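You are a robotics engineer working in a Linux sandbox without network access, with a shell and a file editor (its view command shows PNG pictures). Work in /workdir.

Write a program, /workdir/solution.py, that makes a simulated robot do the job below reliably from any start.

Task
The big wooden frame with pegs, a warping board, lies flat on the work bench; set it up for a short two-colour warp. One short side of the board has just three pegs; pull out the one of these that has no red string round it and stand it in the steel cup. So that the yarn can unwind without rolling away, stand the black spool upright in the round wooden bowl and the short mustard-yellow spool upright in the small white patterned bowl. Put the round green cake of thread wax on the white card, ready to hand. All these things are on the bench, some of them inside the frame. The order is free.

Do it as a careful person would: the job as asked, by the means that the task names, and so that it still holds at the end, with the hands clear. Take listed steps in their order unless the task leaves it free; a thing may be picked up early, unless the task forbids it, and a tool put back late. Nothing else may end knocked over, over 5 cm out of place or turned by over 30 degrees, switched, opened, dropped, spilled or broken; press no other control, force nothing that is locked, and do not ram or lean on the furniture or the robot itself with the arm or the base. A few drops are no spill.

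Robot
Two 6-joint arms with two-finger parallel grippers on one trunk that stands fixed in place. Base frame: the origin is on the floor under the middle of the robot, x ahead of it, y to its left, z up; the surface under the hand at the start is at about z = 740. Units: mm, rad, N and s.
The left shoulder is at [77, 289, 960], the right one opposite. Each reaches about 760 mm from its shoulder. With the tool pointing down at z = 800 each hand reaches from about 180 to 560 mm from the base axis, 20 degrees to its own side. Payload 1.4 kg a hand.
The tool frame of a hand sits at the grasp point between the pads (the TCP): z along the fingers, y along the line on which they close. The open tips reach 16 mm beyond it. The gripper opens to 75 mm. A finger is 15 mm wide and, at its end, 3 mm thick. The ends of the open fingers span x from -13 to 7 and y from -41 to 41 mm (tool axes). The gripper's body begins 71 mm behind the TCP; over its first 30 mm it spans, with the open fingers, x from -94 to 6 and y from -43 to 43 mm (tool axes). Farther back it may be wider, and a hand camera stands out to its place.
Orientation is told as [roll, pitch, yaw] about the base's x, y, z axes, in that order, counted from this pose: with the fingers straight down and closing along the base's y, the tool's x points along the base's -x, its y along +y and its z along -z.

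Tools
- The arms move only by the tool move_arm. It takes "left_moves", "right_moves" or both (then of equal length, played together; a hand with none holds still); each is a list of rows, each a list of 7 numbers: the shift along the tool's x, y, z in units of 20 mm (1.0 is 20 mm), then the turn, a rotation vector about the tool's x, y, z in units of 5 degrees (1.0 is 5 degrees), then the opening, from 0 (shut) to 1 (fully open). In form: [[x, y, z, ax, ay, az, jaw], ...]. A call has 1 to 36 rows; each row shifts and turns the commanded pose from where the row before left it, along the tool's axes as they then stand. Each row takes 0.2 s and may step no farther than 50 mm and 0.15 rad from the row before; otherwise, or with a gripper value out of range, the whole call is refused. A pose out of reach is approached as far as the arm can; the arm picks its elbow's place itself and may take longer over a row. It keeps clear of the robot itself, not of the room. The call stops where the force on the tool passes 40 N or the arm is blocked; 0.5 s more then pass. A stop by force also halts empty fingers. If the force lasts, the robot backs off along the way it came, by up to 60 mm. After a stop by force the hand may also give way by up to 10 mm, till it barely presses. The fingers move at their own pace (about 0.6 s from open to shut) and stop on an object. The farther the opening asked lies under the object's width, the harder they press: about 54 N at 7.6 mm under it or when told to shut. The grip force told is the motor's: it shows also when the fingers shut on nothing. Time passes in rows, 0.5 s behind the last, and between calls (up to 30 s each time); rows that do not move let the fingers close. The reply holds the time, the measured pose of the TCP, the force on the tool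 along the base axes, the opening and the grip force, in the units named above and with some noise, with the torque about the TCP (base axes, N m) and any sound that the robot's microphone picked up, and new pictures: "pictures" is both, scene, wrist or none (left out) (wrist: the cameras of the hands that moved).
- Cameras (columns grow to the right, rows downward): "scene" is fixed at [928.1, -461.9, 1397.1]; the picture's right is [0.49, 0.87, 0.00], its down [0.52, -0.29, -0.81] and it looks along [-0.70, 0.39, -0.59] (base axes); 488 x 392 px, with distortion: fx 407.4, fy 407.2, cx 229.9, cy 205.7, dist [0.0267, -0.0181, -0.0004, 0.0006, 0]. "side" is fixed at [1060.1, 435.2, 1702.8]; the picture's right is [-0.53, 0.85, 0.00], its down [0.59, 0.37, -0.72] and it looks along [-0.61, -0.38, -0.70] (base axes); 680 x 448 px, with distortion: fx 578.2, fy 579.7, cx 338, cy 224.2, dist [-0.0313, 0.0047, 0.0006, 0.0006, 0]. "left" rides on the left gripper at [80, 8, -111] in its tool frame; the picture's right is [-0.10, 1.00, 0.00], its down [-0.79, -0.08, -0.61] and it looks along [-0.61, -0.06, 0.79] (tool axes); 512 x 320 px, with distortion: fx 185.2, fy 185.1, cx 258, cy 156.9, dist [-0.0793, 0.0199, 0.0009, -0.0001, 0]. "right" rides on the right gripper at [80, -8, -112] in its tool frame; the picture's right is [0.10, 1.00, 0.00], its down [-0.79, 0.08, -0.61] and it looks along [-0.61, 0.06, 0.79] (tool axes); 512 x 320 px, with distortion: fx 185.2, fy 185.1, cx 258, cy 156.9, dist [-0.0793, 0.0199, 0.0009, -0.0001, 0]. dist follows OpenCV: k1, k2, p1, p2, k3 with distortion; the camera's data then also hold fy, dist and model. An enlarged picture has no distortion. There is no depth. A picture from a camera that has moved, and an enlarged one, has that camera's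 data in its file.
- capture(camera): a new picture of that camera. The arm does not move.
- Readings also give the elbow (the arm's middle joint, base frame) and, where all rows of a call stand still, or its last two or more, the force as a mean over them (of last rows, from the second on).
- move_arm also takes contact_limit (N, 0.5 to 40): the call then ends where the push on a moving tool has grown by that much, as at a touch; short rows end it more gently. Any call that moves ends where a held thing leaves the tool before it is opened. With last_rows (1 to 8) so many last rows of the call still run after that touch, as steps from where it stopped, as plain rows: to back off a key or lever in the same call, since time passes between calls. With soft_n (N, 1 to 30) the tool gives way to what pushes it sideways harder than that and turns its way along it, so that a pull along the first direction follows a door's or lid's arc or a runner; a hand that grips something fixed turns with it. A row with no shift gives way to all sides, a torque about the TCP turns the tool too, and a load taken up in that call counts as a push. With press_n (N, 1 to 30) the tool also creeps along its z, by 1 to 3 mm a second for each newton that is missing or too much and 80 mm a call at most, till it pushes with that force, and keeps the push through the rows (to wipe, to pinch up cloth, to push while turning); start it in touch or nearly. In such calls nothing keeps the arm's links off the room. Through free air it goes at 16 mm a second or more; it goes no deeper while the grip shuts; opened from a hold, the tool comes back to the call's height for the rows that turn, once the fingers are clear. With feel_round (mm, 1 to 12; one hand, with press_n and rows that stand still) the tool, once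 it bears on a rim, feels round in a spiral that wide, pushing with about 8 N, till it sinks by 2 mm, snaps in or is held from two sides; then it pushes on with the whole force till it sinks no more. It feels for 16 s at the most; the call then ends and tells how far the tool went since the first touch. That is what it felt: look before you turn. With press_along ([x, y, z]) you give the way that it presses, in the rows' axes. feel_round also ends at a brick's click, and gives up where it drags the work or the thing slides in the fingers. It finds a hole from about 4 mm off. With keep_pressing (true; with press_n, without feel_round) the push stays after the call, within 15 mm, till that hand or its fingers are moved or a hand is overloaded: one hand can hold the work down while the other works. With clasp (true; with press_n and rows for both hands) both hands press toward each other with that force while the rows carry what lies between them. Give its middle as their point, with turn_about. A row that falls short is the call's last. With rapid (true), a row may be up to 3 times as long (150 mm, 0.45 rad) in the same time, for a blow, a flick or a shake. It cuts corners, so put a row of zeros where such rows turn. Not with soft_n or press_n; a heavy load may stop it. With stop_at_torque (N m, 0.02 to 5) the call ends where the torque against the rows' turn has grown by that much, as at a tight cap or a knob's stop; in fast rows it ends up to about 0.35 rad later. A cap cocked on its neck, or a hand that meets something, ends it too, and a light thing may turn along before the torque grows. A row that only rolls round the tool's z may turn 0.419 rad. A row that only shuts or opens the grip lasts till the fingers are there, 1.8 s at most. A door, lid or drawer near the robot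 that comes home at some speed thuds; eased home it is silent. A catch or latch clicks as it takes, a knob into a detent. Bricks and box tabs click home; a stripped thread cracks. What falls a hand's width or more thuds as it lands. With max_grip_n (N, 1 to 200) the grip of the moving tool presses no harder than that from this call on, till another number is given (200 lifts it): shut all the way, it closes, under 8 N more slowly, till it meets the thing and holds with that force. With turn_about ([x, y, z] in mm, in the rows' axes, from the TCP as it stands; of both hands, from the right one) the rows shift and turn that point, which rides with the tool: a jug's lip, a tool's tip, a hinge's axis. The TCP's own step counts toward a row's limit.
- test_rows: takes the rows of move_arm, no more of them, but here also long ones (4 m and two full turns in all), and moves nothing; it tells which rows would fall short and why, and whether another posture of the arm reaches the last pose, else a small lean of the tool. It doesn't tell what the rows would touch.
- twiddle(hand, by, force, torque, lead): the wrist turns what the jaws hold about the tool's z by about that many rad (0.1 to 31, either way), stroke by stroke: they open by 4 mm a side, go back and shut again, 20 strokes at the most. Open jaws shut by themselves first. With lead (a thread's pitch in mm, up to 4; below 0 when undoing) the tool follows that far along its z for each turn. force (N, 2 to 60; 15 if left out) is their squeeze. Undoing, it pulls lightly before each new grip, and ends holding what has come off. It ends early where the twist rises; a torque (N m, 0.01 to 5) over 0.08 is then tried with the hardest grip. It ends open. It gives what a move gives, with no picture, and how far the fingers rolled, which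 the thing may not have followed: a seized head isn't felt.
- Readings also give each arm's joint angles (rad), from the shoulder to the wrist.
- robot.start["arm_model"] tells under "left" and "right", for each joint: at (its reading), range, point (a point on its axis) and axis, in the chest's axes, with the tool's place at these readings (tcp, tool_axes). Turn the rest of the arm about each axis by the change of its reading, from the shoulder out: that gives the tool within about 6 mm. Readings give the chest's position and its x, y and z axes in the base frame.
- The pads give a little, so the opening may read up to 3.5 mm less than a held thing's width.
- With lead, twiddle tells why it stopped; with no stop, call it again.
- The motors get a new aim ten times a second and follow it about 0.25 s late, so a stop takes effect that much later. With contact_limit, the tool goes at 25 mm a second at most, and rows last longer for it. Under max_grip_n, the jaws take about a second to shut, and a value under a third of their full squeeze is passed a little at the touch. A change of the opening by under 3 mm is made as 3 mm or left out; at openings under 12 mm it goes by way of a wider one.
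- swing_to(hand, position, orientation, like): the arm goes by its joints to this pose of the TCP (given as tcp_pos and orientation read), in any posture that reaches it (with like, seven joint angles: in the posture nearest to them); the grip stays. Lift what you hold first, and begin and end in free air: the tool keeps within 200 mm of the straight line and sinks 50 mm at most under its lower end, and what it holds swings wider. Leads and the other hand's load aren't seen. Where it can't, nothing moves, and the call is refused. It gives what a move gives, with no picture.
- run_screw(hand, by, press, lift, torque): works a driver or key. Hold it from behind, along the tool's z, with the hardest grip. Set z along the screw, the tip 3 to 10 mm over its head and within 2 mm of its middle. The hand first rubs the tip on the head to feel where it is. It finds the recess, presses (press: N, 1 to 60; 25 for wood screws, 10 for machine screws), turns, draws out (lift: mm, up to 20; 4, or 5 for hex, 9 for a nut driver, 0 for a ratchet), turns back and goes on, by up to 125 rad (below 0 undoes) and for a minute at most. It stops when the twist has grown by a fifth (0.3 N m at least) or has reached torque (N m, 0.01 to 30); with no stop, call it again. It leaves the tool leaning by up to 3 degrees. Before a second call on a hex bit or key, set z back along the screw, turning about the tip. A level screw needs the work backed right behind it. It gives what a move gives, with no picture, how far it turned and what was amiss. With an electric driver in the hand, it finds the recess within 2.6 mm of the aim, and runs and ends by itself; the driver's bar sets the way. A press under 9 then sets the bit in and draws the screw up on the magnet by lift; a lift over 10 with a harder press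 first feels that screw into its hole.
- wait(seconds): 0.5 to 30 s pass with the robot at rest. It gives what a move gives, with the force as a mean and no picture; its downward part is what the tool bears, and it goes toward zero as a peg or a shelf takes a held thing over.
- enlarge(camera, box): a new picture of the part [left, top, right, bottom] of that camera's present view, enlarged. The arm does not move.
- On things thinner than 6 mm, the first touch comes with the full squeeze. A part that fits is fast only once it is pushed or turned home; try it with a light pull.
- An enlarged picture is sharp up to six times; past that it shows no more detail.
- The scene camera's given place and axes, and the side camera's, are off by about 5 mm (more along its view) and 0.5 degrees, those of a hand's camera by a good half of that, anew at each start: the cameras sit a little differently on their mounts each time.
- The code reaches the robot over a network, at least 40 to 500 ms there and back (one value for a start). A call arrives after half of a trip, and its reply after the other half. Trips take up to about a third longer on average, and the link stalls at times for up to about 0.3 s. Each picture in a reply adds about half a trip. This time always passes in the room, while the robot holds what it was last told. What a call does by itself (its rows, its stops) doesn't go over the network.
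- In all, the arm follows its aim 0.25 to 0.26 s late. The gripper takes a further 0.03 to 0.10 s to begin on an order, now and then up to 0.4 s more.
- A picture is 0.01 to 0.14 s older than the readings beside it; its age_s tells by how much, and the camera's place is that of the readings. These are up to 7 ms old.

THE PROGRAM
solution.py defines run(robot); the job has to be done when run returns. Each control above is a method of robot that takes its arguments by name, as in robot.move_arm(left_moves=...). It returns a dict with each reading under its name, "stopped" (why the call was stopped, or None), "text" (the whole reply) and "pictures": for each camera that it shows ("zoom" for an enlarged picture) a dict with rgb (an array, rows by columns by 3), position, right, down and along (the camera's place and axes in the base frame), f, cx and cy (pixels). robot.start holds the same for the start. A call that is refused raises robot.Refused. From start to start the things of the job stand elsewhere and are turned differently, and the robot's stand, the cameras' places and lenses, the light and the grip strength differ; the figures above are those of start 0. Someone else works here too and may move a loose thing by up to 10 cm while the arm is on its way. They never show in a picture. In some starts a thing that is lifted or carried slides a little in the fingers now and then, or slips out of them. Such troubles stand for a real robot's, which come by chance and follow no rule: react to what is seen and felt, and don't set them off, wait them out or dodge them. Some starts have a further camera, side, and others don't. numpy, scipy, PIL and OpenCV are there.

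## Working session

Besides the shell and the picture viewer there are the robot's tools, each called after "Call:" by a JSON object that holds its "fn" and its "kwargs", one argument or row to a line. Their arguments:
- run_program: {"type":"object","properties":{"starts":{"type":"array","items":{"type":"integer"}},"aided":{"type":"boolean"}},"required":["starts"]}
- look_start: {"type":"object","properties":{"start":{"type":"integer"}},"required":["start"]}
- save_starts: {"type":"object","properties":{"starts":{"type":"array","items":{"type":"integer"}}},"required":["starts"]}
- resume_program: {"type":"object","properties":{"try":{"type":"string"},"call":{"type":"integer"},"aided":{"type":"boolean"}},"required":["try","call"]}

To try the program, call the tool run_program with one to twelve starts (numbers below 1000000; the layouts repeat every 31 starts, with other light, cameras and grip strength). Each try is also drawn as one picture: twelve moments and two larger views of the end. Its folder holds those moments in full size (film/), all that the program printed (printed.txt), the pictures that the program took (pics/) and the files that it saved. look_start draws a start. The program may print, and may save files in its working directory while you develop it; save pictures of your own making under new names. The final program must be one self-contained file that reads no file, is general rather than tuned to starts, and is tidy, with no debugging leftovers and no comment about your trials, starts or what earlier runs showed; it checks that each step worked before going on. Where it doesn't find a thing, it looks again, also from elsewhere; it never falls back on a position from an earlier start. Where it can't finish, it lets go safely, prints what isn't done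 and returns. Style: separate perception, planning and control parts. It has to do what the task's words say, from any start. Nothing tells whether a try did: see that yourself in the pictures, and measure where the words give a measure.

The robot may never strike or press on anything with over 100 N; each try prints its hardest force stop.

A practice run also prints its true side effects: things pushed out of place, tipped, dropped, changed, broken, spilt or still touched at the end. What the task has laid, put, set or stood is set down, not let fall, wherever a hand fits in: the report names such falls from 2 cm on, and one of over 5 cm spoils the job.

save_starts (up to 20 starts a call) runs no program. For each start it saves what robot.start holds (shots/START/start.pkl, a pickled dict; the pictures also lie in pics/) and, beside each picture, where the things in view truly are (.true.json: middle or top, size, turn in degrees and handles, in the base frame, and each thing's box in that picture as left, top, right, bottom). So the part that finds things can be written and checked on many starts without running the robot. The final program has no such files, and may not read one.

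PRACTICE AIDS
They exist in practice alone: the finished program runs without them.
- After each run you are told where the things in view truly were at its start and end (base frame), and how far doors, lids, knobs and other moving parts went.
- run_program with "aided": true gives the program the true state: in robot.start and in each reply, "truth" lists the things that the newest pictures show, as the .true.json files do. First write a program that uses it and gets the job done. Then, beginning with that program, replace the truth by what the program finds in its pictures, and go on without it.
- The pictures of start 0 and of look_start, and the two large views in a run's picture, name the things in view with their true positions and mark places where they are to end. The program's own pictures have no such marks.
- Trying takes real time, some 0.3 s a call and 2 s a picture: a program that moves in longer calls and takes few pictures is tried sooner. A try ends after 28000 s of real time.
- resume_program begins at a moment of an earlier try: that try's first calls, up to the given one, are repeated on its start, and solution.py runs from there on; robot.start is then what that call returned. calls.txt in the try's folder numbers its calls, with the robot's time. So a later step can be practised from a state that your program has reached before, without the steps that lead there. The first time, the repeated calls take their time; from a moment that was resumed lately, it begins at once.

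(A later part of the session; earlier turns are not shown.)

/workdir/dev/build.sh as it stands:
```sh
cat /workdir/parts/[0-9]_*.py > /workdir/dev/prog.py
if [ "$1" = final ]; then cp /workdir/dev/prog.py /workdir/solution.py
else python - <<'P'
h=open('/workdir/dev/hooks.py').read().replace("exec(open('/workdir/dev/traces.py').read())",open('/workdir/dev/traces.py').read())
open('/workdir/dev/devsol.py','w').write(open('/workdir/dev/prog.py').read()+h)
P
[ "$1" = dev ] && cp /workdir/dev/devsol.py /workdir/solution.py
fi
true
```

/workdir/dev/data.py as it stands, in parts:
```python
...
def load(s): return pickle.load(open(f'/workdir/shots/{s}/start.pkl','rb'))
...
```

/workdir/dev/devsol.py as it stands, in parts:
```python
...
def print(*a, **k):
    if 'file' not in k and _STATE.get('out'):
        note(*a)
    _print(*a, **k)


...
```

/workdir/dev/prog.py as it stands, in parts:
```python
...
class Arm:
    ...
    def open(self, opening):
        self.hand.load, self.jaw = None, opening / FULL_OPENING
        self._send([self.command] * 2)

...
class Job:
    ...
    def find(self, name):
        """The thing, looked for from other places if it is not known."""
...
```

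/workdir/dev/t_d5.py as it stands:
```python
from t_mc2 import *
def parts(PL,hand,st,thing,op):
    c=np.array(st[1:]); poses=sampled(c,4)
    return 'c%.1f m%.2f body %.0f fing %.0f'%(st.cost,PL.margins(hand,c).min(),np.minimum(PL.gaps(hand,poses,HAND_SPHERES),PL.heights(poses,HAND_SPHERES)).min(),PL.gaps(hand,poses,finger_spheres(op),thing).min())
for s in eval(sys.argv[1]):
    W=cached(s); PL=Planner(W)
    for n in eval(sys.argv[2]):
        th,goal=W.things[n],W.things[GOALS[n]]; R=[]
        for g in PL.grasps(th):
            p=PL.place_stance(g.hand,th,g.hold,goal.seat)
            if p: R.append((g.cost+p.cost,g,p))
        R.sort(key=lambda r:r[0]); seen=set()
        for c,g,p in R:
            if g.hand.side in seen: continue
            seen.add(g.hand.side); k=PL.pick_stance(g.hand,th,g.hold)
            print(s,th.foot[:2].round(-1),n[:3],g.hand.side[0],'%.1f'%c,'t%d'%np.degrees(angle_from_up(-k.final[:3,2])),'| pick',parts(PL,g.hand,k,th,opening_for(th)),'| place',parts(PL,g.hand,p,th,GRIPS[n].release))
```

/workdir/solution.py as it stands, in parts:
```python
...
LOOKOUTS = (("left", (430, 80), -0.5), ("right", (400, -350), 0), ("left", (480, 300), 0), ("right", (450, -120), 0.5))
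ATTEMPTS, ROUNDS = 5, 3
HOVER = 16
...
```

Call:
{"fn": "run_program", "kwargs": {
  "starts": [2006,2007,2008,2009,2010,2011,2012,2013,2014,2015,2016,2017]
}}

```text
start 2006: the program ran to its end; ended at 264 s after 164 calls; force stops 0; side effects: none; picture: runs/031_start2006/film.png
truly, at the start (base frame, mm): idle peg middle [480.0, -144.0, 863.0], turned -90.0 degrees; steel cup top [460.0, 100.0, 744.0], turned -90.0 degrees; yarn spool middle [470.0, 260.0, 797.0], turned -90.0 degrees; wooden bowl top [600.0, 190.0, 747.0], turned -90.0 degrees; yarn spool middle [357.0, -355.0, 779.0], turned -41.0 degrees; patterned bowl top [471.0, -267.0, 744.0], turned 94.0 degrees; wax cake middle [520.0, 0.0, 748.0], turned -90.0 degrees; warp card middle [610.0, 70.0, 740.0], turned -86.0 degrees; steel cup middle [460.0, 100.0, 798.0], turned -90.0 degrees; wooden bowl middle [600.0, 190.0, 770.0], turned -90.0 degrees; patterned bowl middle [471.0, -267.0, 768.0], turned 94.0 degrees; warping board middle [615.0, 295.0, 776.0], turned -90.0 degrees; old warp slip middle [615.0, -75.0, 740.0], its own corners [[583.0, -9.0, 740.0], [572.0, -135.0, 740.0], [647.0, -142.0, 740.0], [658.0, -15.0, 740.0]], 100% lying open
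truly, at the end (base frame, mm): idle peg middle [463.0, 103.0, 832.0], turned -67.0 degrees; steel cup top [460.0, 100.0, 744.0], turned -90.0 degrees; yarn spool middle [601.0, 189.0, 803.0], turned -97.0 degrees; wooden bowl top [599.0, 192.0, 747.0], turned -92.0 degrees; yarn spool middle [470.0, -268.0, 782.0], turned -25.0 degrees; patterned bowl top [471.0, -267.0, 744.0], turned 94.0 degrees; wax cake middle [611.0, 68.0, 749.0], turned -112.0 degrees; warp card middle [610.0, 70.0, 740.0], turned -86.0 degrees; patterned bowl middle [471.0, -267.0, 768.0], turned 94.0 degrees; idle peg middle [412.0, 743.0, 840.0], turned -90.0 degrees; start ring middle [578.0, 437.0, 743.0], turned -90.0 degrees; steel cup middle [460.0, 100.0, 798.0], turned -90.0 degrees; idle peg middle [481.0, 743.0, 841.0], turned -90.0 degrees; shuttle drawer middle [487.0, 457.0, 626.0], slid to 0.0 (shut 0.0, open 300.0); warping board middle [614.0, 294.0, 776.0], turned -90.0 degrees
truly, parts that move: tool drawer slides from 0 (shut) to 300 (open) mm: 0 at the start, 0 to 0 on the way, 0 at the end; zero key slides from 0 (shut) to 4 (open) mm: -0 at the start, -0 to -0 on the way, -0 at the end; count key slides from 0 (shut) to 4 (open) mm: -0 at the start, -0 to -0 on the way, -0 at the end; shuttle drawer slides from 0 (shut) to 300 (open) mm: 0 at the start, 0 to 0 on the way, 0 at the end

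start 2007: the program ran to its end; ended at 426 s after 282 calls; force stops 0; side effects: none; picture: runs/031_start2007/film.png
truly, at the start (base frame, mm): idle peg middle [380.0, -194.0, 863.0], turned -90.0 degrees; steel cup top [360.0, 50.0, 744.0], turned -90.0 degrees; yarn spool middle [370.0, 210.0, 797.0], turned -90.0 degrees; wooden bowl top [500.0, 140.0, 747.0], turned -90.0 degrees; yarn spool middle [230.0, -347.0, 779.0], turned 41.0 degrees; patterned bowl top [397.0, -425.0, 744.0], turned 171.0 degrees; wax cake middle [420.0, -50.0, 748.0], turned -90.0 degrees; warp card middle [510.0, 20.0, 740.0], turned -86.0 degrees; steel cup middle [360.0, 50.0, 798.0], turned -90.0 degrees; patterned bowl middle [397.0, -425.0, 768.0], turned 171.0 degrees; wooden bowl middle [500.0, 140.0, 770.0], turned -90.0 degrees; warping board middle [515.0, 245.0, 776.0], turned -90.0 degrees; old warp slip middle [515.0, -125.0, 740.0], its own corners [[483.0, -59.0, 740.0], [472.0, -185.0, 740.0], [547.0, -192.0, 740.0], [558.0, -65.0, 740.0]], 100% lying open; end peg middle [587.0, -195.0, 866.0], turned -90.0 degrees; zero key middle [562.0, -551.0, 775.0], slid to -0.0 (shut 0.0, open 4.0); spare peg middle [565.0, 243.0, 753.0], turned -90.0 degrees
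truly, at the end (base frame, mm): idle peg middle [363.0, 56.0, 832.0], turned -51.0 degrees; steel cup top [360.0, 50.0, 744.0], turned -90.0 degrees; yarn spool middle [503.0, 136.0, 803.0], turned -96.0 degrees; wooden bowl top [500.0, 140.0, 747.0], turned -90.0 degrees; yarn spool middle [230.0, -347.0, 779.0], turned 41.0 degrees; patterned bowl top [397.0, -425.0, 744.0], turned 171.0 degrees; wax cake middle [511.0, 20.0, 749.0], turned -98.0 degrees; warp card middle [509.0, 19.0, 740.0], turned -86.0 degrees; patterned bowl middle [397.0, -425.0, 768.0], turned 171.0 degrees; start ring middle [478.0, 387.0, 743.0], turned -90.0 degrees; idle peg middle [312.0, 693.0, 840.0], turned -90.0 degrees; idle peg middle [381.0, 693.0, 841.0], turned -90.0 degrees; warping board middle [515.0, 245.0, 776.0], turned -90.0 degrees; spare peg middle [565.0, 303.0, 753.0], turned -90.0 degrees; warp yarn middle [581.0, 391.0, 749.0]; tool drawer middle [386.0, -268.0, 626.0], slid to 0.0 (shut 0.0, open 300.0)
truly, parts that move: zero key slides from 0 (shut) to 4 (open) mm: -0 at the start, -0 to -0 on the way, -0 at the end; shuttle drawer slides from 0 (shut) to 300 (open) mm: 0 at the start, 0 to 0 on the way, 0 at the end; tool drawer slides from 0 (shut) to 300 (open) mm: 0 at the start, 0 to 0 on the way, 0 at the end; count key slides from 0 (shut) to 4 (open) mm: -0 at the start, -0 to -0 on the way, -0 at the end
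Setback: a pose was out of reach.
Setback: a pose was out of reach.
Setback: a pose was out of reach.
Setback: a pose was out of reach.
Setback: a pose was out of reach.
Setback: a pose was out of reach.
Setback: a pose was out of reach.
Setback: a pose was out of reach.
Setback: a pose was out of reach.
Setback: a pose was out of reach.
Setback: a pose was out of reach.
Setback: a pose was out of reach.
Setback: a pose was out of reach.
Setback: a pose was out of reach.
Setback: a pose was out of reach.
Not done: the mustard spool is not set down at the white bowl.

start 2008: the program ran to its end; ended at 290 s after 183 calls; force stops 0; side effects: none; picture: runs/031_start2008/film.png
truly, at the start (base frame, mm): idle peg middle [480.0, -144.0, 863.0], turned -90.0 degrees; steel cup top [460.0, 100.0, 744.0], turned -90.0 degrees; yarn spool middle [470.0, 260.0, 797.0], turned -90.0 degrees; wooden bowl top [600.0, 190.0, 747.0], turned -90.0 degrees; yarn spool middle [340.0, -341.0, 779.0], turned -101.0 degrees; patterned bowl top [500.0, -294.0, 744.0], turned 82.0 degrees; wax cake middle [520.0, 0.0, 748.0], turned -90.0 degrees; warp card middle [610.0, 70.0, 740.0], turned -86.0 degrees; steel cup middle [460.0, 100.0, 798.0], turned -90.0 degrees; patterned bowl middle [500.0, -294.0, 768.0], turned 82.0 degrees; wooden bowl middle [600.0, 190.0, 770.0], turned -90.0 degrees; warping board middle [615.0, 295.0, 776.0], turned -90.0 degrees
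truly, at the end (base frame, mm): idle peg middle [462.0, 101.0, 832.0], turned -67.0 degrees; steel cup top [460.0, 100.0, 744.0], turned -90.0 degrees; yarn spool middle [602.0, 188.0, 803.0], turned -90.0 degrees; wooden bowl top [600.0, 190.0, 747.0], turned -90.0 degrees; yarn spool middle [502.0, -293.0, 782.0], turned -94.0 degrees; patterned bowl top [500.0, -294.0, 744.0], turned 82.0 degrees; wax cake middle [611.0, 67.0, 749.0], turned -111.0 degrees; warp card middle [610.0, 70.0, 740.0], turned -86.0 degrees; patterned bowl middle [500.0, -294.0, 768.0], turned 82.0 degrees; idle peg middle [412.0, 743.0, 840.0], turned -90.0 degrees; start ring middle [578.0, 437.0, 743.0], turned -90.0 degrees; steel cup middle [460.0, 100.0, 798.0], turned -90.0 degrees; shuttle drawer middle [487.0, 457.0, 626.0], slid to 0.0 (shut 0.0, open 300.0); warping board middle [614.0, 295.0, 776.0], turned -90.0 degrees; idle peg middle [481.0, 743.0, 841.0], turned -90.0 degrees
truly, parts that move: tool drawer slides from 0 (shut) to 300 (open) mm: 0 at the start, 0 to 0 on the way, 0 at the end; shuttle drawer slides from 0 (shut) to 300 (open) mm: 0 at the start, 0 to 0 on the way, 0 at the end; zero key slides from 0 (shut) to 4 (open) mm: -0 at the start, -0 to -0 on the way, -0 at the end; count key slides from 0 (shut) to 4 (open) mm: -0 at the start, -0 to -0 on the way, -0 at the end

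start 2009: the program ran to its end; ended at 267 s after 196 calls; force stops 0; side effects: none; picture: runs/031_start2009/film.png
truly, at the start (base frame, mm): idle peg middle [480.0, -94.0, 863.0], turned -90.0 degrees; steel cup top [460.0, 150.0, 744.0], turned -90.0 degrees; yarn spool middle [470.0, 310.0, 797.0], turned -90.0 degrees; wooden bowl top [600.0, 240.0, 747.0], turned -90.0 degrees; yarn spool middle [354.0, -230.0, 779.0], turned 68.0 degrees; patterned bowl top [495.0, -287.0, 744.0], turned -40.0 degrees; wax cake middle [520.0, 50.0, 748.0], turned -90.0 degrees; warp card middle [610.0, 120.0, 740.0], turned -86.0 degrees; steel cup middle [460.0, 150.0, 798.0], turned -90.0 degrees; patterned bowl middle [495.0, -287.0, 768.0], turned -40.0 degrees; wooden bowl middle [600.0, 240.0, 770.0], turned -90.0 degrees; warping board middle [615.0, 345.0, 776.0], turned -90.0 degrees; end counter middle [650.0, -470.0, 757.0], turned -90.0 degrees; zero key middle [662.0, -451.0, 775.0], slid to -0.0 (shut 0.0, open 4.0); count key middle [662.0, -485.0, 775.0], slid to -0.0 (shut 0.0, open 4.0); old warp slip middle [615.0, -25.0, 740.0], its own corners [[583.0, 41.0, 740.0], [572.0, -85.0, 740.0], [647.0, -92.0, 740.0], [658.0, 35.0, 740.0]], 100% lying open
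truly, at the end (base frame, mm): idle peg middle [465.0, 147.0, 832.0], turned -67.0 degrees; steel cup top [460.0, 150.0, 744.0], turned -90.0 degrees; yarn spool middle [599.0, 238.0, 803.0], turned -98.0 degrees; wooden bowl top [600.0, 240.0, 747.0], turned -90.0 degrees; yarn spool middle [493.0, -289.0, 782.0], turned 54.0 degrees; patterned bowl top [495.0, -287.0, 744.0], turned -40.0 degrees; wax cake middle [612.0, 121.0, 749.0], turned -69.0 degrees; warp card middle [609.0, 121.0, 740.0], turned -86.0 degrees; patterned bowl middle [495.0, -287.0, 768.0], turned -40.0 degrees; steel cup middle [460.0, 150.0, 798.0], turned -90.0 degrees; start ring middle [578.0, 487.0, 743.0], turned -90.0 degrees; warping board middle [614.0, 345.0, 776.0], turned -90.0 degrees; shuttle drawer middle [487.0, 507.0, 626.0], slid to 0.0 (shut 0.0, open 300.0)
truly, parts that move: zero key slides from 0 (shut) to 4 (open) mm: -0 at the start, -0 to -0 on the way, -0 at the end; count key slides from 0 (shut) to 4 (open) mm: -0 at the start, -0 to -0 on the way, -0 at the end; tool drawer slides from 0 (shut) to 300 (open) mm: 0 at the start, 0 to 0 on the way, 0 at the end; shuttle drawer slides from 0 (shut) to 300 (open) mm: 0 at the start, 0 to 0 on the way, 0 at the end
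Setback: the wax is not where it was.

start 2010: the program ran to its end; ended at 211 s after 163 calls; force stops 0; side effects: none; picture: runs/031_start2010/film.png
truly, at the start (base frame, mm): idle peg middle [430.0, -144.0, 863.0], turned -90.0 degrees; steel cup top [410.0, 100.0, 744.0], turned -90.0 degrees; yarn spool middle [420.0, 260.0, 797.0], turned -90.0 degrees; wooden bowl top [550.0, 190.0, 747.0], turned -90.0 degrees; yarn spool middle [360.0, -354.0, 779.0], turned -130.0 degrees; patterned bowl top [450.0, -250.0, 744.0], turned -90.0 degrees; wax cake middle [470.0, 0.0, 748.0], turned -90.0 degrees; warp card middle [560.0, 70.0, 740.0], turned -86.0 degrees; steel cup middle [410.0, 100.0, 798.0], turned -90.0 degrees; wooden bowl middle [550.0, 190.0, 770.0], turned -90.0 degrees; patterned bowl middle [450.0, -250.0, 768.0], turned -90.0 degrees; warping board middle [565.0, 295.0, 776.0], turned -90.0 degrees; old warp slip middle [565.0, -75.0, 740.0], its own corners [[533.0, -9.0, 740.0], [522.0, -135.0, 740.0], [597.0, -142.0, 740.0], [608.0, -15.0, 740.0]], 100% lying open; spare peg middle [615.0, 293.0, 753.0], turned -90.0 degrees; zero key middle [612.0, -501.0, 775.0], slid to -0.0 (shut 0.0, open 4.0); end counter middle [600.0, -520.0, 757.0], turned -90.0 degrees
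truly, at the end (base frame, mm): idle peg middle [397.0, 88.0, 831.0], turned -74.0 degrees; steel cup top [410.0, 100.0, 744.0], turned -90.0 degrees; yarn spool middle [551.0, 187.0, 803.0], turned -97.0 degrees; wooden bowl top [550.0, 190.0, 747.0], turned -90.0 degrees; yarn spool middle [447.0, -250.0, 782.0], turned -116.0 degrees; patterned bowl top [450.0, -250.0, 744.0], turned -90.0 degrees; wax cake middle [560.0, 67.0, 749.0], turned -111.0 degrees; warp card middle [557.0, 68.0, 740.0], turned -86.0 degrees; patterned bowl middle [450.0, -250.0, 768.0], turned -90.0 degrees; start ring middle [528.0, 437.0, 743.0], turned -90.0 degrees; steel cup middle [410.0, 100.0, 798.0], turned -90.0 degrees; warping board middle [564.0, 295.0, 776.0], turned -90.0 degrees; zero key middle [612.0, -501.0, 775.0], slid to -0.0 (shut 0.0, open 4.0); wooden bowl middle [550.0, 190.0, 770.0], turned -90.0 degrees; end counter middle [600.0, -520.0, 757.0], turned -90.0 degrees; count key middle [612.0, -535.0, 775.0], slid to -0.0 (shut 0.0, open 4.0)
truly, parts that move: zero key slides from 0 (shut) to 4 (open) mm: -0 at the start, -0 to -0 on the way, -0 at the end; tool drawer slides from 0 (shut) to 300 (open) mm: 0 at the start, 0 to 0 on the way, 0 at the end; count key slides from 0 (shut) to 4 (open) mm: -0 at the start, -0 to -0 on the way, -0 at the end

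start 2011: the program ran to its end; ended at 260 s after 176 calls; force stops 0; side effects: none; picture: runs/031_start2011/film.png
truly, at the start (base frame, mm): idle peg middle [430.0, -144.0, 863.0], turned -90.0 degrees; steel cup top [410.0, 100.0, 744.0], turned -90.0 degrees; yarn spool middle [420.0, 260.0, 797.0], turned -90.0 degrees; wooden bowl top [550.0, 190.0, 747.0], turned -90.0 degrees; yarn spool middle [334.0, -346.0, 779.0], turned 85.0 degrees; patterned bowl top [438.0, -285.0, 744.0], turned 176.0 degrees; wax cake middle [470.0, 0.0, 748.0], turned -90.0 degrees; warp card middle [560.0, 70.0, 740.0], turned -86.0 degrees; steel cup middle [410.0, 100.0, 798.0], turned -90.0 degrees; patterned bowl middle [438.0, -285.0, 768.0], turned 176.0 degrees; wooden bowl middle [550.0, 190.0, 770.0], turned -90.0 degrees; zero key middle [612.0, -501.0, 775.0], slid to -0.0 (shut 0.0, open 4.0); old warp slip middle [565.0, -75.0, 740.0], its own corners [[533.0, -9.0, 740.0], [522.0, -135.0, 740.0], [597.0, -142.0, 740.0], [608.0, -15.0, 740.0]], 100% lying open; end counter middle [600.0, -520.0, 757.0], turned -90.0 degrees; count key middle [612.0, -535.0, 775.0], slid to -0.0 (shut 0.0, open 4.0); warping board middle [565.0, 295.0, 776.0], turned -90.0 degrees
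truly, at the end (base frame, mm): idle peg middle [414.0, 99.0, 832.0], turned -66.0 degrees; steel cup top [410.0, 100.0, 744.0], turned -90.0 degrees; yarn spool middle [552.0, 188.0, 803.0], turned -98.0 degrees; wooden bowl top [550.0, 190.0, 747.0], turned -90.0 degrees; yarn spool middle [437.0, -283.0, 782.0], turned 92.0 degrees; patterned bowl top [438.0, -285.0, 744.0], turned 176.0 degrees; wax cake middle [562.0, 69.0, 749.0], turned -112.0 degrees; warp card middle [560.0, 71.0, 740.0], turned -86.0 degrees; patterned bowl middle [438.0, -285.0, 768.0], turned 176.0 degrees; start ring middle [528.0, 437.0, 743.0], turned -90.0 degrees; steel cup middle [410.0, 100.0, 798.0], turned -90.0 degrees; warping board middle [564.0, 295.0, 776.0], turned -90.0 degrees; idle peg middle [362.0, 743.0, 840.0], turned -90.0 degrees; zero key middle [612.0, -501.0, 775.0], slid to -0.0 (shut 0.0, open 4.0); idle peg middle [431.0, 743.0, 841.0], turned -90.0 degrees; end counter middle [600.0, -520.0, 757.0], turned -90.0 degrees
truly, parts that move: zero key slides from 0 (shut) to 4 (open) mm: -0 at the start, -0 to -0 on the way, -0 at the end; count key slides from 0 (shut) to 4 (open) mm: -0 at the start, -0 to -0 on the way, -0 at the end; tool drawer slides from 0 (shut) to 300 (open) mm: 0 at the start, 0 to 0 on the way, 0 at the end

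start 2012: the program ran to its end; ended at 249 s after 176 calls; force stops 0; side effects: none; picture: runs/031_start2012/film.png
truly, at the start (base frame, mm): idle peg middle [430.0, -144.0, 863.0], turned -90.0 degrees; steel cup top [410.0, 100.0, 744.0], turned -90.0 degrees; yarn spool middle [420.0, 260.0, 797.0], turned -90.0 degrees; wooden bowl top [550.0, 190.0, 747.0], turned -90.0 degrees; yarn spool middle [301.0, -353.0, 779.0], turned 98.0 degrees; patterned bowl top [431.0, -277.0, 744.0], turned 71.0 degrees; wax cake middle [470.0, 0.0, 748.0], turned -90.0 degrees; warp card middle [560.0, 70.0, 740.0], turned -86.0 degrees; steel cup middle [410.0, 100.0, 798.0], turned -90.0 degrees; patterned bowl middle [431.0, -277.0, 768.0], turned 71.0 degrees; wooden bowl middle [550.0, 190.0, 770.0], turned -90.0 degrees; zero key middle [612.0, -501.0, 775.0], slid to -0.0 (shut 0.0, open 4.0); end counter middle [600.0, -520.0, 757.0], turned -90.0 degrees; count key middle [612.0, -535.0, 775.0], slid to -0.0 (shut 0.0, open 4.0)
truly, at the end (base frame, mm): idle peg middle [415.0, 98.0, 832.0], turned -67.0 degrees; steel cup top [410.0, 100.0, 744.0], turned -90.0 degrees; yarn spool middle [550.0, 186.0, 803.0], turned -97.0 degrees; wooden bowl top [550.0, 190.0, 747.0], turned -90.0 degrees; yarn spool middle [431.0, -276.0, 782.0], turned 30.0 degrees; patterned bowl top [431.0, -277.0, 744.0], turned 71.0 degrees; wax cake middle [561.0, 70.0, 749.0], turned -112.0 degrees; warp card middle [559.0, 70.0, 740.0], turned -86.0 degrees; patterned bowl middle [431.0, -277.0, 768.0], turned 71.0 degrees; start ring middle [528.0, 437.0, 743.0], turned -90.0 degrees; idle peg middle [362.0, 743.0, 840.0], turned -90.0 degrees;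 steel cup middle [410.0, 100.0, 798.0], turned -90.0 degrees; warping board middle [564.0, 295.0, 776.0], turned -90.0 degrees; idle peg middle [431.0, 743.0, 841.0], turned -90.0 degrees; wooden bowl middle [550.0, 190.0, 770.0], turned -90.0 degrees; zero key middle [612.0, -501.0, 775.0], slid to -0.0 (shut 0.0, open 4.0)
truly, parts that move: zero key slides from 0 (shut) to 4 (open) mm: -0 at the start, -0 to -0 on the way, -0 at the end; count key slides from 0 (shut) to 4 (open) mm: -0 at the start, -0 to -0 on the way, -0 at the end; tool drawer slides from 0 (shut) to 300 (open) mm: 0 at the start, 0 to 0 on the way, 0 at the end

start 2013: the program ran to its end; ended at 373 s after 246 calls; force stops 0; side effects: none; picture: runs/031_start2013/film.png
truly, at the start (base frame, mm): idle peg middle [430.0, -144.0, 863.0], turned -90.0 degrees; steel cup top [410.0, 100.0, 744.0], turned -90.0 degrees; yarn spool middle [420.0, 260.0, 797.0], turned -90.0 degrees; wooden bowl top [550.0, 190.0, 747.0], turned -90.0 degrees; yarn spool middle [351.0, -258.0, 779.0], turned -164.0 degrees; patterned bowl top [370.0, -351.0, 744.0], turned 89.0 degrees; wax cake middle [470.0, 0.0, 748.0], turned -90.0 degrees; warp card middle [560.0, 70.0, 740.0], turned -86.0 degrees; steel cup middle [410.0, 100.0, 798.0], turned -90.0 degrees; patterned bowl middle [370.0, -351.0, 768.0], turned 89.0 degrees; wooden bowl middle [550.0, 190.0, 770.0], turned -90.0 degrees; warping board middle [565.0, 295.0, 776.0], turned -90.0 degrees; old warp slip middle [565.0, -75.0, 740.0], its own corners [[533.0, -9.0, 740.0], [522.0, -135.0, 740.0], [597.0, -142.0, 740.0], [608.0, -15.0, 740.0]], 100% lying open; zero key middle [612.0, -501.0, 775.0], slid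 to -0.0 (shut 0.0, open 4.0); end counter middle [600.0, -520.0, 757.0], turned -90.0 degrees; count key middle [612.0, -535.0, 775.0], slid to -0.0 (shut 0.0, open 4.0)
truly, at the end (base frame, mm): idle peg middle [412.0, 99.0, 832.0], turned -67.0 degrees; steel cup top [410.0, 100.0, 744.0], turned -90.0 degrees; yarn spool middle [551.0, 187.0, 803.0], turned -98.0 degrees; wooden bowl top [550.0, 190.0, 747.0], turned -90.0 degrees; yarn spool middle [357.0, -344.0, 782.0], turned -99.0 degrees; patterned bowl top [359.0, -346.0, 744.0], turned 91.0 degrees; wax cake middle [563.0, 66.0, 749.0], turned -37.0 degrees; warp card middle [560.0, 70.0, 740.0], turned -86.0 degrees; patterned bowl middle [359.0, -346.0, 768.0], turned 91.0 degrees; start ring middle [528.0, 437.0, 743.0], turned -90.0 degrees; warping board middle [564.0, 295.0, 776.0], turned -90.0 degrees; idle peg middle [362.0, 743.0, 840.0], turned -90.0 degrees; steel cup middle [410.0, 100.0, 798.0], turned -90.0 degrees; idle peg middle [431.0, 743.0, 841.0], turned -90.0 degrees; zero key middle [612.0, -501.0, 775.0], slid to -0.0 (shut 0.0, open 4.0); wooden bowl middle [550.0, 190.0, 770.0], turned -90.0 degrees
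truly, parts that move: zero key slides from 0 (shut) to 4 (open) mm: -0 at the start, -0 to -0 on the way, -0 at the end; count key slides from 0 (shut) to 4 (open) mm: -0 at the start, -0 to -0 on the way, -0 at the end; tool drawer slides from 0 (shut) to 300 (open) mm: 0 at the start, 0 to 0 on the way, 0 at the end; yarn scale tare button slides from 0 (shut) to 2 (open) mm: -0 at the start, -0 to -0 on the way, -0 at the end; shuttle drawer slides from 0 (shut) to 300 (open) mm: 0 at the start, 0 to 0 on the way, 0 at the end
Setback: the mustard spool is not where it was.
Setback: the white bowl calls for a new grasp.

start 2014: the program ran to its end; ended at 322 s after 232 calls; force stops 0; side effects: none; picture: runs/031_start2014/film.png
truly, at the start (base frame, mm): idle peg middle [430.0, -94.0, 863.0], turned -90.0 degrees; steel cup top [410.0, 150.0, 744.0], turned -90.0 degrees; yarn spool middle [420.0, 310.0, 797.0], turned -90.0 degrees; wooden bowl top [550.0, 240.0, 747.0], turned -90.0 degrees; yarn spool middle [332.0, -251.0, 779.0], turned -117.0 degrees; patterned bowl top [445.0, -202.0, 744.0], turned -91.0 degrees; wax cake middle [470.0, 50.0, 748.0], turned -90.0 degrees; warp card middle [560.0, 120.0, 740.0], turned -86.0 degrees; steel cup middle [410.0, 150.0, 798.0], turned -90.0 degrees; wooden bowl middle [550.0, 240.0, 770.0], turned -90.0 degrees; warping board middle [565.0, 345.0, 776.0], turned -90.0 degrees; patterned bowl middle [445.0, -202.0, 768.0], turned -91.0 degrees; spare peg middle [615.0, 343.0, 753.0], turned -90.0 degrees; zero key middle [612.0, -451.0, 775.0], slid to -0.0 (shut 0.0, open 4.0); end counter middle [600.0, -470.0, 757.0], turned -90.0 degrees; count key middle [612.0, -485.0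, 775.0], slid to -0.0 (shut 0.0, open 4.0)
truly, at the end (base frame, mm): idle peg middle [411.0, 151.0, 832.0], turned -67.0 degrees; steel cup top [410.0, 150.0, 744.0], turned -90.0 degrees; yarn spool middle [551.0, 240.0, 803.0], turned -98.0 degrees; wooden bowl top [550.0, 240.0, 747.0], turned -90.0 degrees; yarn spool middle [445.0, -200.0, 782.0], turned -109.0 degrees; wax cake middle [561.0, 119.0, 749.0], turned -78.0 degrees; warp card middle [560.0, 120.0, 740.0], turned -86.0 degrees; steel cup middle [410.0, 150.0, 798.0], turned -90.0 degrees; patterned bowl middle [445.0, -202.0, 768.0], turned -91.0 degrees; start ring middle [528.0, 487.0, 743.0], turned -90.0 degrees; warping board middle [564.0, 345.0, 776.0], turned -90.0 degrees; wooden bowl middle [550.0, 240.0, 770.0], turned -90.0 degrees; zero key middle [612.0, -451.0, 775.0], slid to -0.0 (shut 0.0, open 4.0); end counter middle [600.0, -470.0, 757.0], turned -90.0 degrees; count key middle [612.0, -485.0, 775.0], slid to -0.0 (shut 0.0, open 4.0); spare peg middle [615.0, 403.0, 753.0], turned -90.0 degrees
truly, parts that move: zero key slides from 0 (shut) to 4 (open) mm: -0 at the start, -0 to -0 on the way, -0 at the end; count key slides from 0 (shut) to 4 (open) mm: -0 at the start, -0 to -0 on the way, -0 at the end; tool drawer slides from 0 (shut) to 300 (open) mm: 0 at the start, 0 to 0 on the way, 0 at the end
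Setback: the wax is not where it was.
Setback: the card calls for a new grasp.

start 2015: the program ran to its end; ended at 285 s after 181 calls; force stops 0; side effects: none; picture: runs/031_start2015/film.png
truly, at the start (base frame, mm): idle peg middle [380.0, -144.0, 863.0], turned -90.0 degrees; steel cup top [360.0, 100.0, 744.0], turned -90.0 degrees; yarn spool middle [370.0, 260.0, 797.0], turned -90.0 degrees; wooden bowl top [500.0, 190.0, 747.0], turned -90.0 degrees; yarn spool middle [252.0, -371.0, 779.0], turned 102.0 degrees; patterned bowl top [389.0, -298.0, 744.0], turned 145.0 degrees; wax cake middle [420.0, 0.0, 748.0], turned -90.0 degrees; warp card middle [510.0, 70.0, 740.0], turned -86.0 degrees; steel cup middle [360.0, 100.0, 798.0], turned -90.0 degrees; wooden bowl middle [500.0, 190.0, 770.0], turned -90.0 degrees; warping board middle [515.0, 295.0, 776.0], turned -90.0 degrees; patterned bowl middle [389.0, -298.0, 768.0], turned 145.0 degrees; spare peg middle [565.0, 293.0, 753.0], turned -90.0 degrees; old warp slip middle [515.0, -75.0, 740.0], its own corners [[483.0, -9.0, 740.0], [472.0, -135.0, 740.0], [547.0, -142.0, 740.0], [558.0, -15.0, 740.0]], 100% lying open; spare peg middle [565.0, 323.0, 753.0], turned -90.0 degrees; zero key middle [562.0, -501.0, 775.0], slid to -0.0 (shut 0.0, open 4.0)
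truly, at the end (base frame, mm): idle peg middle [361.0, 97.0, 832.0], turned -74.0 degrees; steel cup top [360.0, 100.0, 744.0], turned -90.0 degrees; yarn spool middle [502.0, 187.0, 803.0], turned -98.0 degrees; wooden bowl top [500.0, 190.0, 747.0], turned -90.0 degrees; yarn spool middle [390.0, -297.0, 782.0], turned 139.0 degrees; patterned bowl top [389.0, -298.0, 744.0], turned 145.0 degrees; wax cake middle [513.0, 69.0, 749.0], turned -120.0 degrees; warp card middle [512.0, 72.0, 740.0], turned -86.0 degrees; patterned bowl middle [389.0, -298.0, 768.0], turned 145.0 degrees; start ring middle [478.0, 437.0, 743.0], turned -90.0 degrees; warping board middle [514.0, 295.0, 776.0], turned -90.0 degrees; steel cup middle [360.0, 100.0, 798.0], turned -90.0 degrees; zero key middle [562.0, -501.0, 775.0], slid to -0.0 (shut 0.0, open 4.0); idle peg middle [312.0, 743.0, 840.0], turned -90.0 degrees; end counter middle [550.0, -520.0, 757.0], turned -90.0 degrees; count key middle [562.0, -535.0, 775.0], slid to -0.0 (shut 0.0, open 4.0)
truly, parts that move: zero key slides from 0 (shut) to 4 (open) mm: -0 at the start, -0 to -0 on the way, -0 at the end; tool drawer slides from 0 (shut) to 300 (open) mm: 0 at the start, 0 to 0 on the way, 0 at the end; count key slides from 0 (shut) to 4 (open) mm: -0 at the start, -0 to -0 on the way, -0 at the end

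start 2016: the program ran to its end; ended at 247 s after 185 calls; force stops 0; side effects: none; picture: runs/031_start2016/film.png
truly, at the start (base frame, mm): idle peg middle [430.0, -144.0, 863.0], turned -90.0 degrees; steel cup top [410.0, 100.0, 744.0], turned -90.0 degrees; yarn spool middle [420.0, 260.0, 797.0], turned -90.0 degrees; wooden bowl top [550.0, 190.0, 747.0], turned -90.0 degrees; yarn spool middle [358.0, -245.0, 779.0], turned 26.0 degrees; patterned bowl top [372.0, -353.0, 744.0], turned -110.0 degrees; wax cake middle [470.0, 0.0, 748.0], turned -90.0 degrees; warp card middle [560.0, 70.0, 740.0], turned -86.0 degrees; steel cup middle [410.0, 100.0, 798.0], turned -90.0 degrees; patterned bowl middle [372.0, -353.0, 768.0], turned -110.0 degrees; wooden bowl middle [550.0, 190.0, 770.0], turned -90.0 degrees; zero key middle [612.0, -501.0, 775.0], slid to -0.0 (shut 0.0, open 4.0); end counter middle [600.0, -520.0, 757.0], turned -90.0 degrees; count key middle [612.0, -535.0, 775.0], slid to -0.0 (shut 0.0, open 4.0); old warp slip middle [565.0, -75.0, 740.0], its own corners [[533.0, -9.0, 740.0], [522.0, -135.0, 740.0], [597.0, -142.0, 740.0], [608.0, -15.0, 740.0]], 100% lying open; warping board middle [565.0, 295.0, 776.0], turned -90.0 degrees
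truly, at the end (base frame, mm): idle peg middle [418.0, 95.0, 832.0], turned -66.0 degrees; steel cup top [410.0, 100.0, 744.0], turned -90.0 degrees; yarn spool middle [553.0, 188.0, 803.0], turned -97.0 degrees; wooden bowl top [550.0, 190.0, 747.0], turned -90.0 degrees; yarn spool middle [371.0, -352.0, 782.0], turned 42.0 degrees; patterned bowl top [372.0, -353.0, 744.0], turned -110.0 degrees; wax cake middle [560.0, 68.0, 749.0], turned -112.0 degrees; warp card middle [560.0, 70.0, 740.0], turned -86.0 degrees; patterned bowl middle [372.0, -353.0, 768.0], turned -110.0 degrees; start ring middle [528.0, 437.0, 743.0], turned -90.0 degrees; steel cup middle [410.0, 100.0, 798.0], turned -90.0 degrees; warping board middle [565.0, 295.0, 776.0], turned -90.0 degrees; idle peg middle [362.0, 743.0, 840.0], turned -90.0 degrees; idle peg middle [431.0, 743.0, 841.0], turned -90.0 degrees; wooden bowl middle [550.0, 190.0, 770.0], turned -90.0 degrees; zero key middle [612.0, -501.0, 775.0], slid to -0.0 (shut 0.0, open 4.0)
truly, parts that move: zero key slides from 0 (shut) to 4 (open) mm: -0 at the start, -0 to -0 on the way, -0 at the end; count key slides from 0 (shut) to 4 (open) mm: -0 at the start, -0 to -0 on the way, -0 at the end; tool drawer slides from 0 (shut) to 300 (open) mm: 0 at the start, 0 to 0 on the way, 0 at the end

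start 2017: the program ran to its end; ended at 284 s after 206 calls; force stops 0; side effects: none; picture: runs/031_start2017/film.png
truly, at the start (base frame, mm): idle peg middle [430.0, -144.0, 863.0], turned -90.0 degrees; steel cup top [410.0, 100.0, 744.0], turned -90.0 degrees; yarn spool middle [420.0, 260.0, 797.0], turned -90.0 degrees; wooden bowl top [550.0, 190.0, 747.0], turned -90.0 degrees; yarn spool middle [283.0, -323.0, 779.0], turned 94.0 degrees; patterned bowl top [461.0, -311.0, 744.0], turned -173.0 degrees; wax cake middle [470.0, 0.0, 748.0], turned -90.0 degrees; warp card middle [560.0, 70.0, 740.0], turned -86.0 degrees; steel cup middle [410.0, 100.0, 798.0], turned -90.0 degrees; wooden bowl middle [550.0, 190.0, 770.0], turned -90.0 degrees; patterned bowl middle [461.0, -311.0, 768.0], turned -173.0 degrees; warping board middle [565.0, 295.0, 776.0], turned -90.0 degrees; zero key middle [612.0, -501.0, 775.0], slid to -0.0 (shut 0.0, open 4.0); end counter middle [600.0, -520.0, 757.0], turned -90.0 degrees; count key middle [612.0, -535.0, 775.0], slid to -0.0 (shut 0.0, open 4.0); spare peg middle [615.0, 293.0, 753.0], turned -90.0 degrees
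truly, at the end (base frame, mm): idle peg middle [415.0, 97.0, 832.0], turned -67.0 degrees; steel cup top [410.0, 100.0, 744.0], turned -90.0 degrees; yarn spool middle [555.0, 188.0, 803.0], turned -96.0 degrees; wooden bowl top [550.0, 190.0, 747.0], turned -90.0 degrees; yarn spool middle [463.0, -309.0, 782.0], turned 101.0 degrees; patterned bowl top [461.0, -311.0, 744.0], turned -173.0 degrees; wax cake middle [563.0, 73.0, 749.0], turned -156.0 degrees; warp card middle [563.0, 72.0, 740.0], turned -86.0 degrees; patterned bowl middle [461.0, -311.0, 768.0], turned -173.0 degrees; start ring middle [528.0, 437.0, 743.0], turned -90.0 degrees; steel cup middle [410.0, 100.0, 798.0], turned -90.0 degrees; warping board middle [564.0, 295.0, 776.0], turned -90.0 degrees; idle peg middle [362.0, 743.0, 840.0], turned -90.0 degrees; zero key middle [612.0, -501.0, 775.0], slid to -0.0 (shut 0.0, open 4.0); wooden bowl middle [550.0, 190.0, 770.0], turned -90.0 degrees; end counter middle [600.0, -520.0, 757.0], turned -90.0 degrees
truly, parts that move: zero key slides from 0 (shut) to 4 (open) mm: -0 at the start, -0 to -0 on the way, -0 at the end; count key slides from 0 (shut) to 4 (open) mm: -0 at the start, -0 to -0 on the way, -0 at the end; tool drawer slides from 0 (shut) to 300 (open) mm: 0 at the start, 0 to 0 on the way, 0 at the end
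Setback: it slipped out of the fingers.
```

```bash
cd /workdir/runs/031_start2007; grep -n -i "reach\|meet" calls.txt | head -5 | cut -c1-700; sed -n 76,92p calls.txt | cut -c1-260; cd ../; python - <<'E'
import pickle
log=pickle.load(open('018_start20/log.pkl','rb'))
print(log[161][2]['text'][:700])
E
```

```text
76 118.6 s move_arm
77 118.8 s capture
78 120.9 s move_arm
79 123.1 s move_arm
80 124.0 s move_arm
81 124.1 s capture
82 124.3 s capture
83 124.5 s capture
84 124.7 s capture
85 130.8 s move_arm
86 132.1 s move_arm
87 132.2 s capture
88 134.4 s move_arm
89 136.6 s move_arm
90 137.5 s move_arm
91 137.6 s capture
92 137.8 s capture
time_s: 229.4
left_tcp_pos: [254.1, 409.7, 984.9]
left_orientation: [0.005, -0.066, -0.014]
left_force: [1.7, -0.1, -0.6]
left_moment: [0.01, 0.0, 0.0]
left_width: 71.6
left_finger_force: 0.0
left_joint angles: [-0.445, -0.096, 0.0, 1.888, 1.288, 1.546, -0.459]
left_elbow: [55.1, 298.1, 1222.8]
right_tcp_pos: [309.8, -307.7, 780.3]
right_orientation: [-0.213, -0.471, 0.379]
right_force: [1.7, -0.7, -1.8]
right_moment: [0.0, 0.04, 0.04]
right_width: 65.0
right_finger_force: 0.1
right_joint angles: [0.059, 0.056, 0.0, 2.765, -0.19, 1.632, -0.284]
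right_elbow: [95.0, -297.9, 1224.1]
right hand out of reach, approached as far as the arm can: row 1 (row 1: the arm would meet the robot's body; sho
```

View /workdir/runs/031_start2007/film.png

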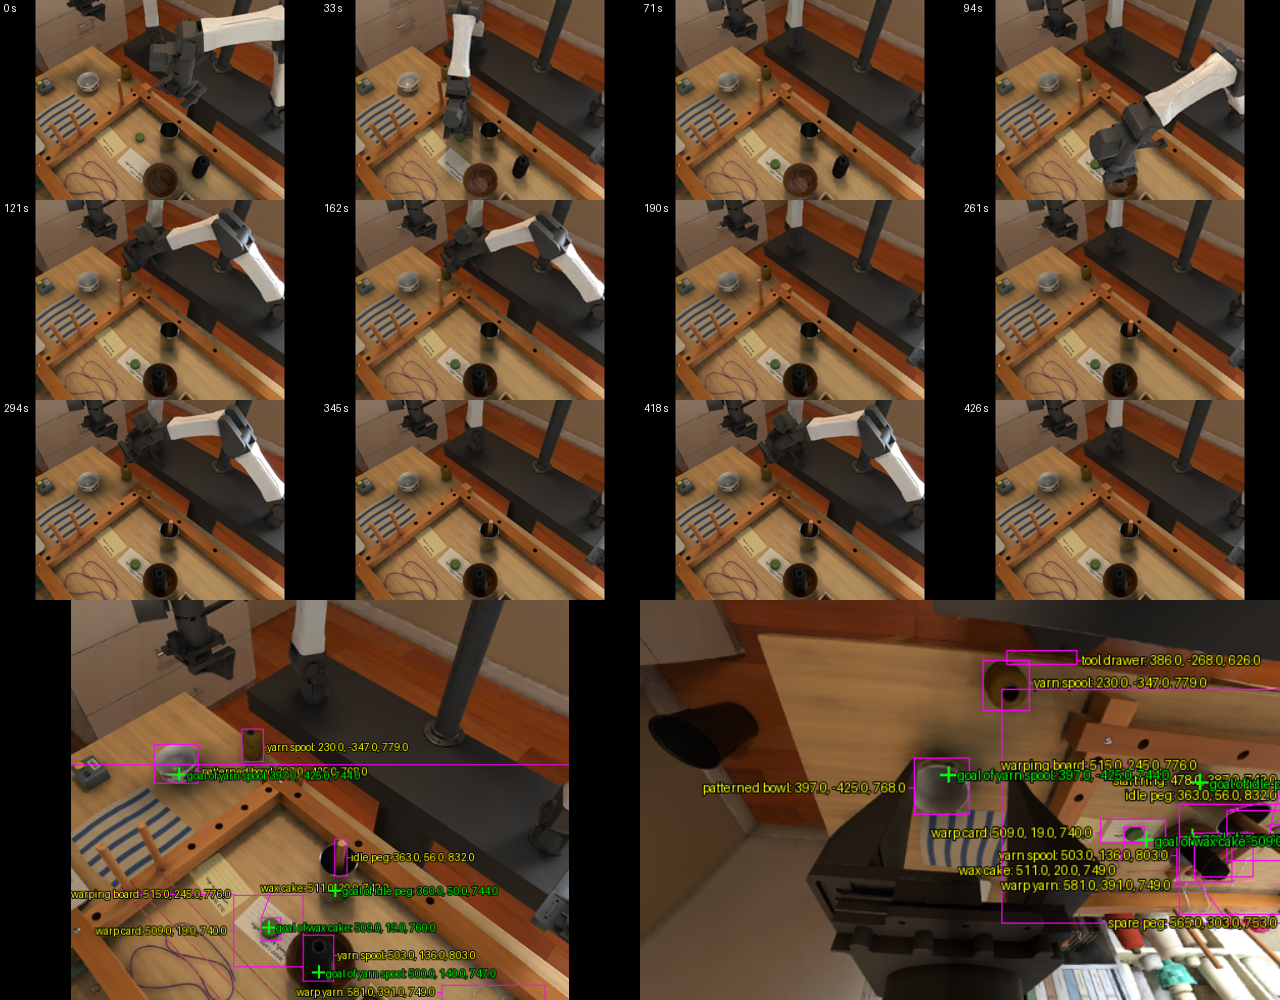

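```bash
cd /workdir; sh dev/build.sh dev; sed -i "s/^ATTEMPTS, ROUNDS = 5, 3/ATTEMPTS, ROUNDS = 2, 1/" solution.py; cd dev; export OMP_NUM_THREADS=1; python t_d5.py "[23, 5, 31%31]" "['mustard spool']"
```

```text
23 [ 240. -350.] mus r 2.1 t4 | pick c1.2 m0.10 body 21 fing 61 | place c0.6 m0.62 body 73 fing 7
5 [ 230. -270.] mus r 2.4 t4 | pick c1.5 m0.07 body 27 fing 41 | place c0.6 m0.64 body 73 fing 7
0 [ 260. -380.] mus r 1.1 t4 | pick c0.3 m0.26 body 24 fing 51 | place c0.6 m0.58 body 73 fing 7
0 [ 260. -380.] mus l 8.3 t59 | pick c1.9 m0.35 body 8 fing 47 | place c5.7 m0.17 body 5 fing 1
```

Call:
{"fn": "run_program", "kwargs": {
  "starts": [2007],
  "aided": true
}}

```text
start 2007: the program ran to its end; ended at 219 s after 145 calls; force stops 0; side effects: none; picture: runs/032_start2007/film.png
truly, at the start (base frame, mm): idle peg middle [380.0, -194.0, 863.0], turned -90.0 degrees; steel cup top [360.0, 50.0, 744.0], turned -90.0 degrees; yarn spool middle [370.0, 210.0, 797.0], turned -90.0 degrees; wooden bowl top [500.0, 140.0, 747.0], turned -90.0 degrees; yarn spool middle [230.0, -347.0, 779.0], turned 41.0 degrees; patterned bowl top [397.0, -425.0, 744.0], turned 171.0 degrees; wax cake middle [420.0, -50.0, 748.0], turned -90.0 degrees; warp card middle [510.0, 20.0, 740.0], turned -86.0 degrees; steel cup middle [360.0, 50.0, 798.0], turned -90.0 degrees; patterned bowl middle [397.0, -425.0, 768.0], turned 171.0 degrees; wooden bowl middle [500.0, 140.0, 770.0], turned -90.0 degrees; warping board middle [515.0, 245.0, 776.0], turned -90.0 degrees; old warp slip middle [515.0, -125.0, 740.0], its own corners [[483.0, -59.0, 740.0], [472.0, -185.0, 740.0], [547.0, -192.0, 740.0], [558.0, -65.0, 740.0]], 100% lying open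; end peg middle [587.0, -195.0, 866.0], turned -90.0 degrees; zero key middle [562.0, -551.0, 775.0], slid to -0.0 (shut 0.0, open 4.0); spare peg middle [565.0, 243.0, 753.0], turned -90.0 degrees
truly, at the end (base frame, mm): idle peg middle [365.0, 54.0, 832.0], turned -60.0 degrees; steel cup top [360.0, 50.0, 744.0], turned -90.0 degrees; yarn spool middle [504.0, 136.0, 803.0], turned -97.0 degrees; wooden bowl top [500.0, 140.0, 747.0], turned -90.0 degrees; yarn spool middle [230.0, -347.0, 779.0], turned 41.0 degrees; patterned bowl top [397.0, -425.0, 744.0], turned 171.0 degrees; wax cake middle [510.0, 20.0, 749.0], turned -98.0 degrees; warp card middle [509.0, 19.0, 740.0], turned -86.0 degrees; patterned bowl middle [397.0, -425.0, 768.0], turned 171.0 degrees; idle peg middle [312.0, 693.0, 840.0], turned -90.0 degrees; start ring middle [478.0, 387.0, 743.0], turned -90.0 degrees; idle peg middle [381.0, 693.0, 841.0], turned -90.0 degrees; warping board middle [515.0, 245.0, 776.0], turned -90.0 degrees; spare peg middle [565.0, 303.0, 753.0], turned -90.0 degrees; warp yarn middle [581.0, 391.0, 749.0]; tool drawer middle [386.0, -268.0, 626.0], slid to 0.0 (shut 0.0, open 300.0)
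truly, parts that move: zero key slides from 0 (shut) to 4 (open) mm: -0 at the start, -0 to -0 on the way, -0 at the end; shuttle drawer slides from 0 (shut) to 300 (open) mm: 0 at the start, 0 to 0 on the way, 0 at the end; tool drawer slides from 0 (shut) to 300 (open) mm: 0 at the start, 0 to 0 on the way, 0 at the end
Setback: a pose was out of reach.
Setback: a pose was out of reach.
Not done: the mustard spool is not set down at the white bowl.
undone ['mustard spool'] cpu 43 calls 145 wax [1. 1.] t0 bla [ 4. -4.] t0 mus [-167.   78.] t0 peg [5. 4.] t0
```

```bash
cd /workdir/runs; awk '/transfer \(.mustard/{p=1} /transfer \(.peg/{p=0} p' 032_start2007/trace.txt | cut -c1-200 | head -8; python - <<'E'
import pickle
log=pickle.load(open('032_start2007/log.pkl','rb'))
for n,k,r in log:
    if 'out of reach' in r.get('text',''):
        print(len(k.get('left_moves',k.get('right_moves'))),r['left_tcp_pos'],r['left_orientation'],r['left_joint angles'],r['right_tcp_pos'],r['right_joint angles']); print(r['text'][r['text'].find('hand out of'):][:600]); break
log=pickle.load(open('018_start20/log.pkl','rb'))
t=log[161][2]['text']; print(t[t.find('hand out of'):][:500])
E
```

```text
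[71 104s] ==== transfer ('mustard spool',)
[73 115s] travel left [ 214.2 -287.2  885. ] h-75 t50 off [2.8 4.1 2.6]
[74 115s] look left  cpu 0.1  sight mus,whi | black [-2.9  3.   4.5] tilt 0/0
[75 117s] Setback: a pose was out of reach.
[81 120s] look left,right,scene,side  cpu 0.7  sight bla,car,cup,mus,peg,wax,whi,woo | 
[81 120s] ==== transfer ('mustard spool',)
[83 128s] travel left [ 214.2 -287.5  885. ] h-75 t50 off [ -0.4  -2.9 -13.5]
[84 128s] look left  cpu 0.1  sight mus,whi | 
10 [212.7, -296.0, 856.8] [-0.056, -0.876, -1.276] [1.311, 0.869, 0.0, 1.292, 0.105, 1.541, 0.023] [245.2, -402.1, 983.4] [-0.408, -0.113, 0.0, 1.916, 1.304, 1.59, -0.396]
hand out of reach, approached as far as the arm can: row 6 (row 6: the arm would meet the robot's body; short by 8.0 mm and 0.0 rad)
right_tcp_pos: [245.2, -402.1, 983.4]
right_orientation: [-0.033, -0.026, -0.012]
right_force: [-1.3, 1.0, -1.4]
right_moment: [0.01, -0.04, -0.03]
right_width: 56.2
right_finger_force: 0.1
right_joint angles: [-0.408, -0.113, 0.0, 1.916, 1.304, 1.59, -0.396]
right_elbow: [50.8, -296.1, 1221.9]
left joints allow a turn about the tool's z of: [0.0, 0.0]
chest position: [-0.0, 0.1, 960.2]
chest axes: [[1.0, 0.0, 0.0], [0.0, 1.0, 0.0], [0.0, 0.0, 1.0]]
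hand out of reach, approached as far as the arm can: row 1 (row 1: the arm would meet the robot's body; short by 6.0 mm and 0.017 rad)
right joints allow a turn about the tool's z of: [0.0, -1.92]
chest position: [0.0, 0.1, 959.9]
chest axes: [[1.0, 0.0, 0.0], [0.0, 1.0, 0.0], [0.0, 0.0, 1.0]]
```

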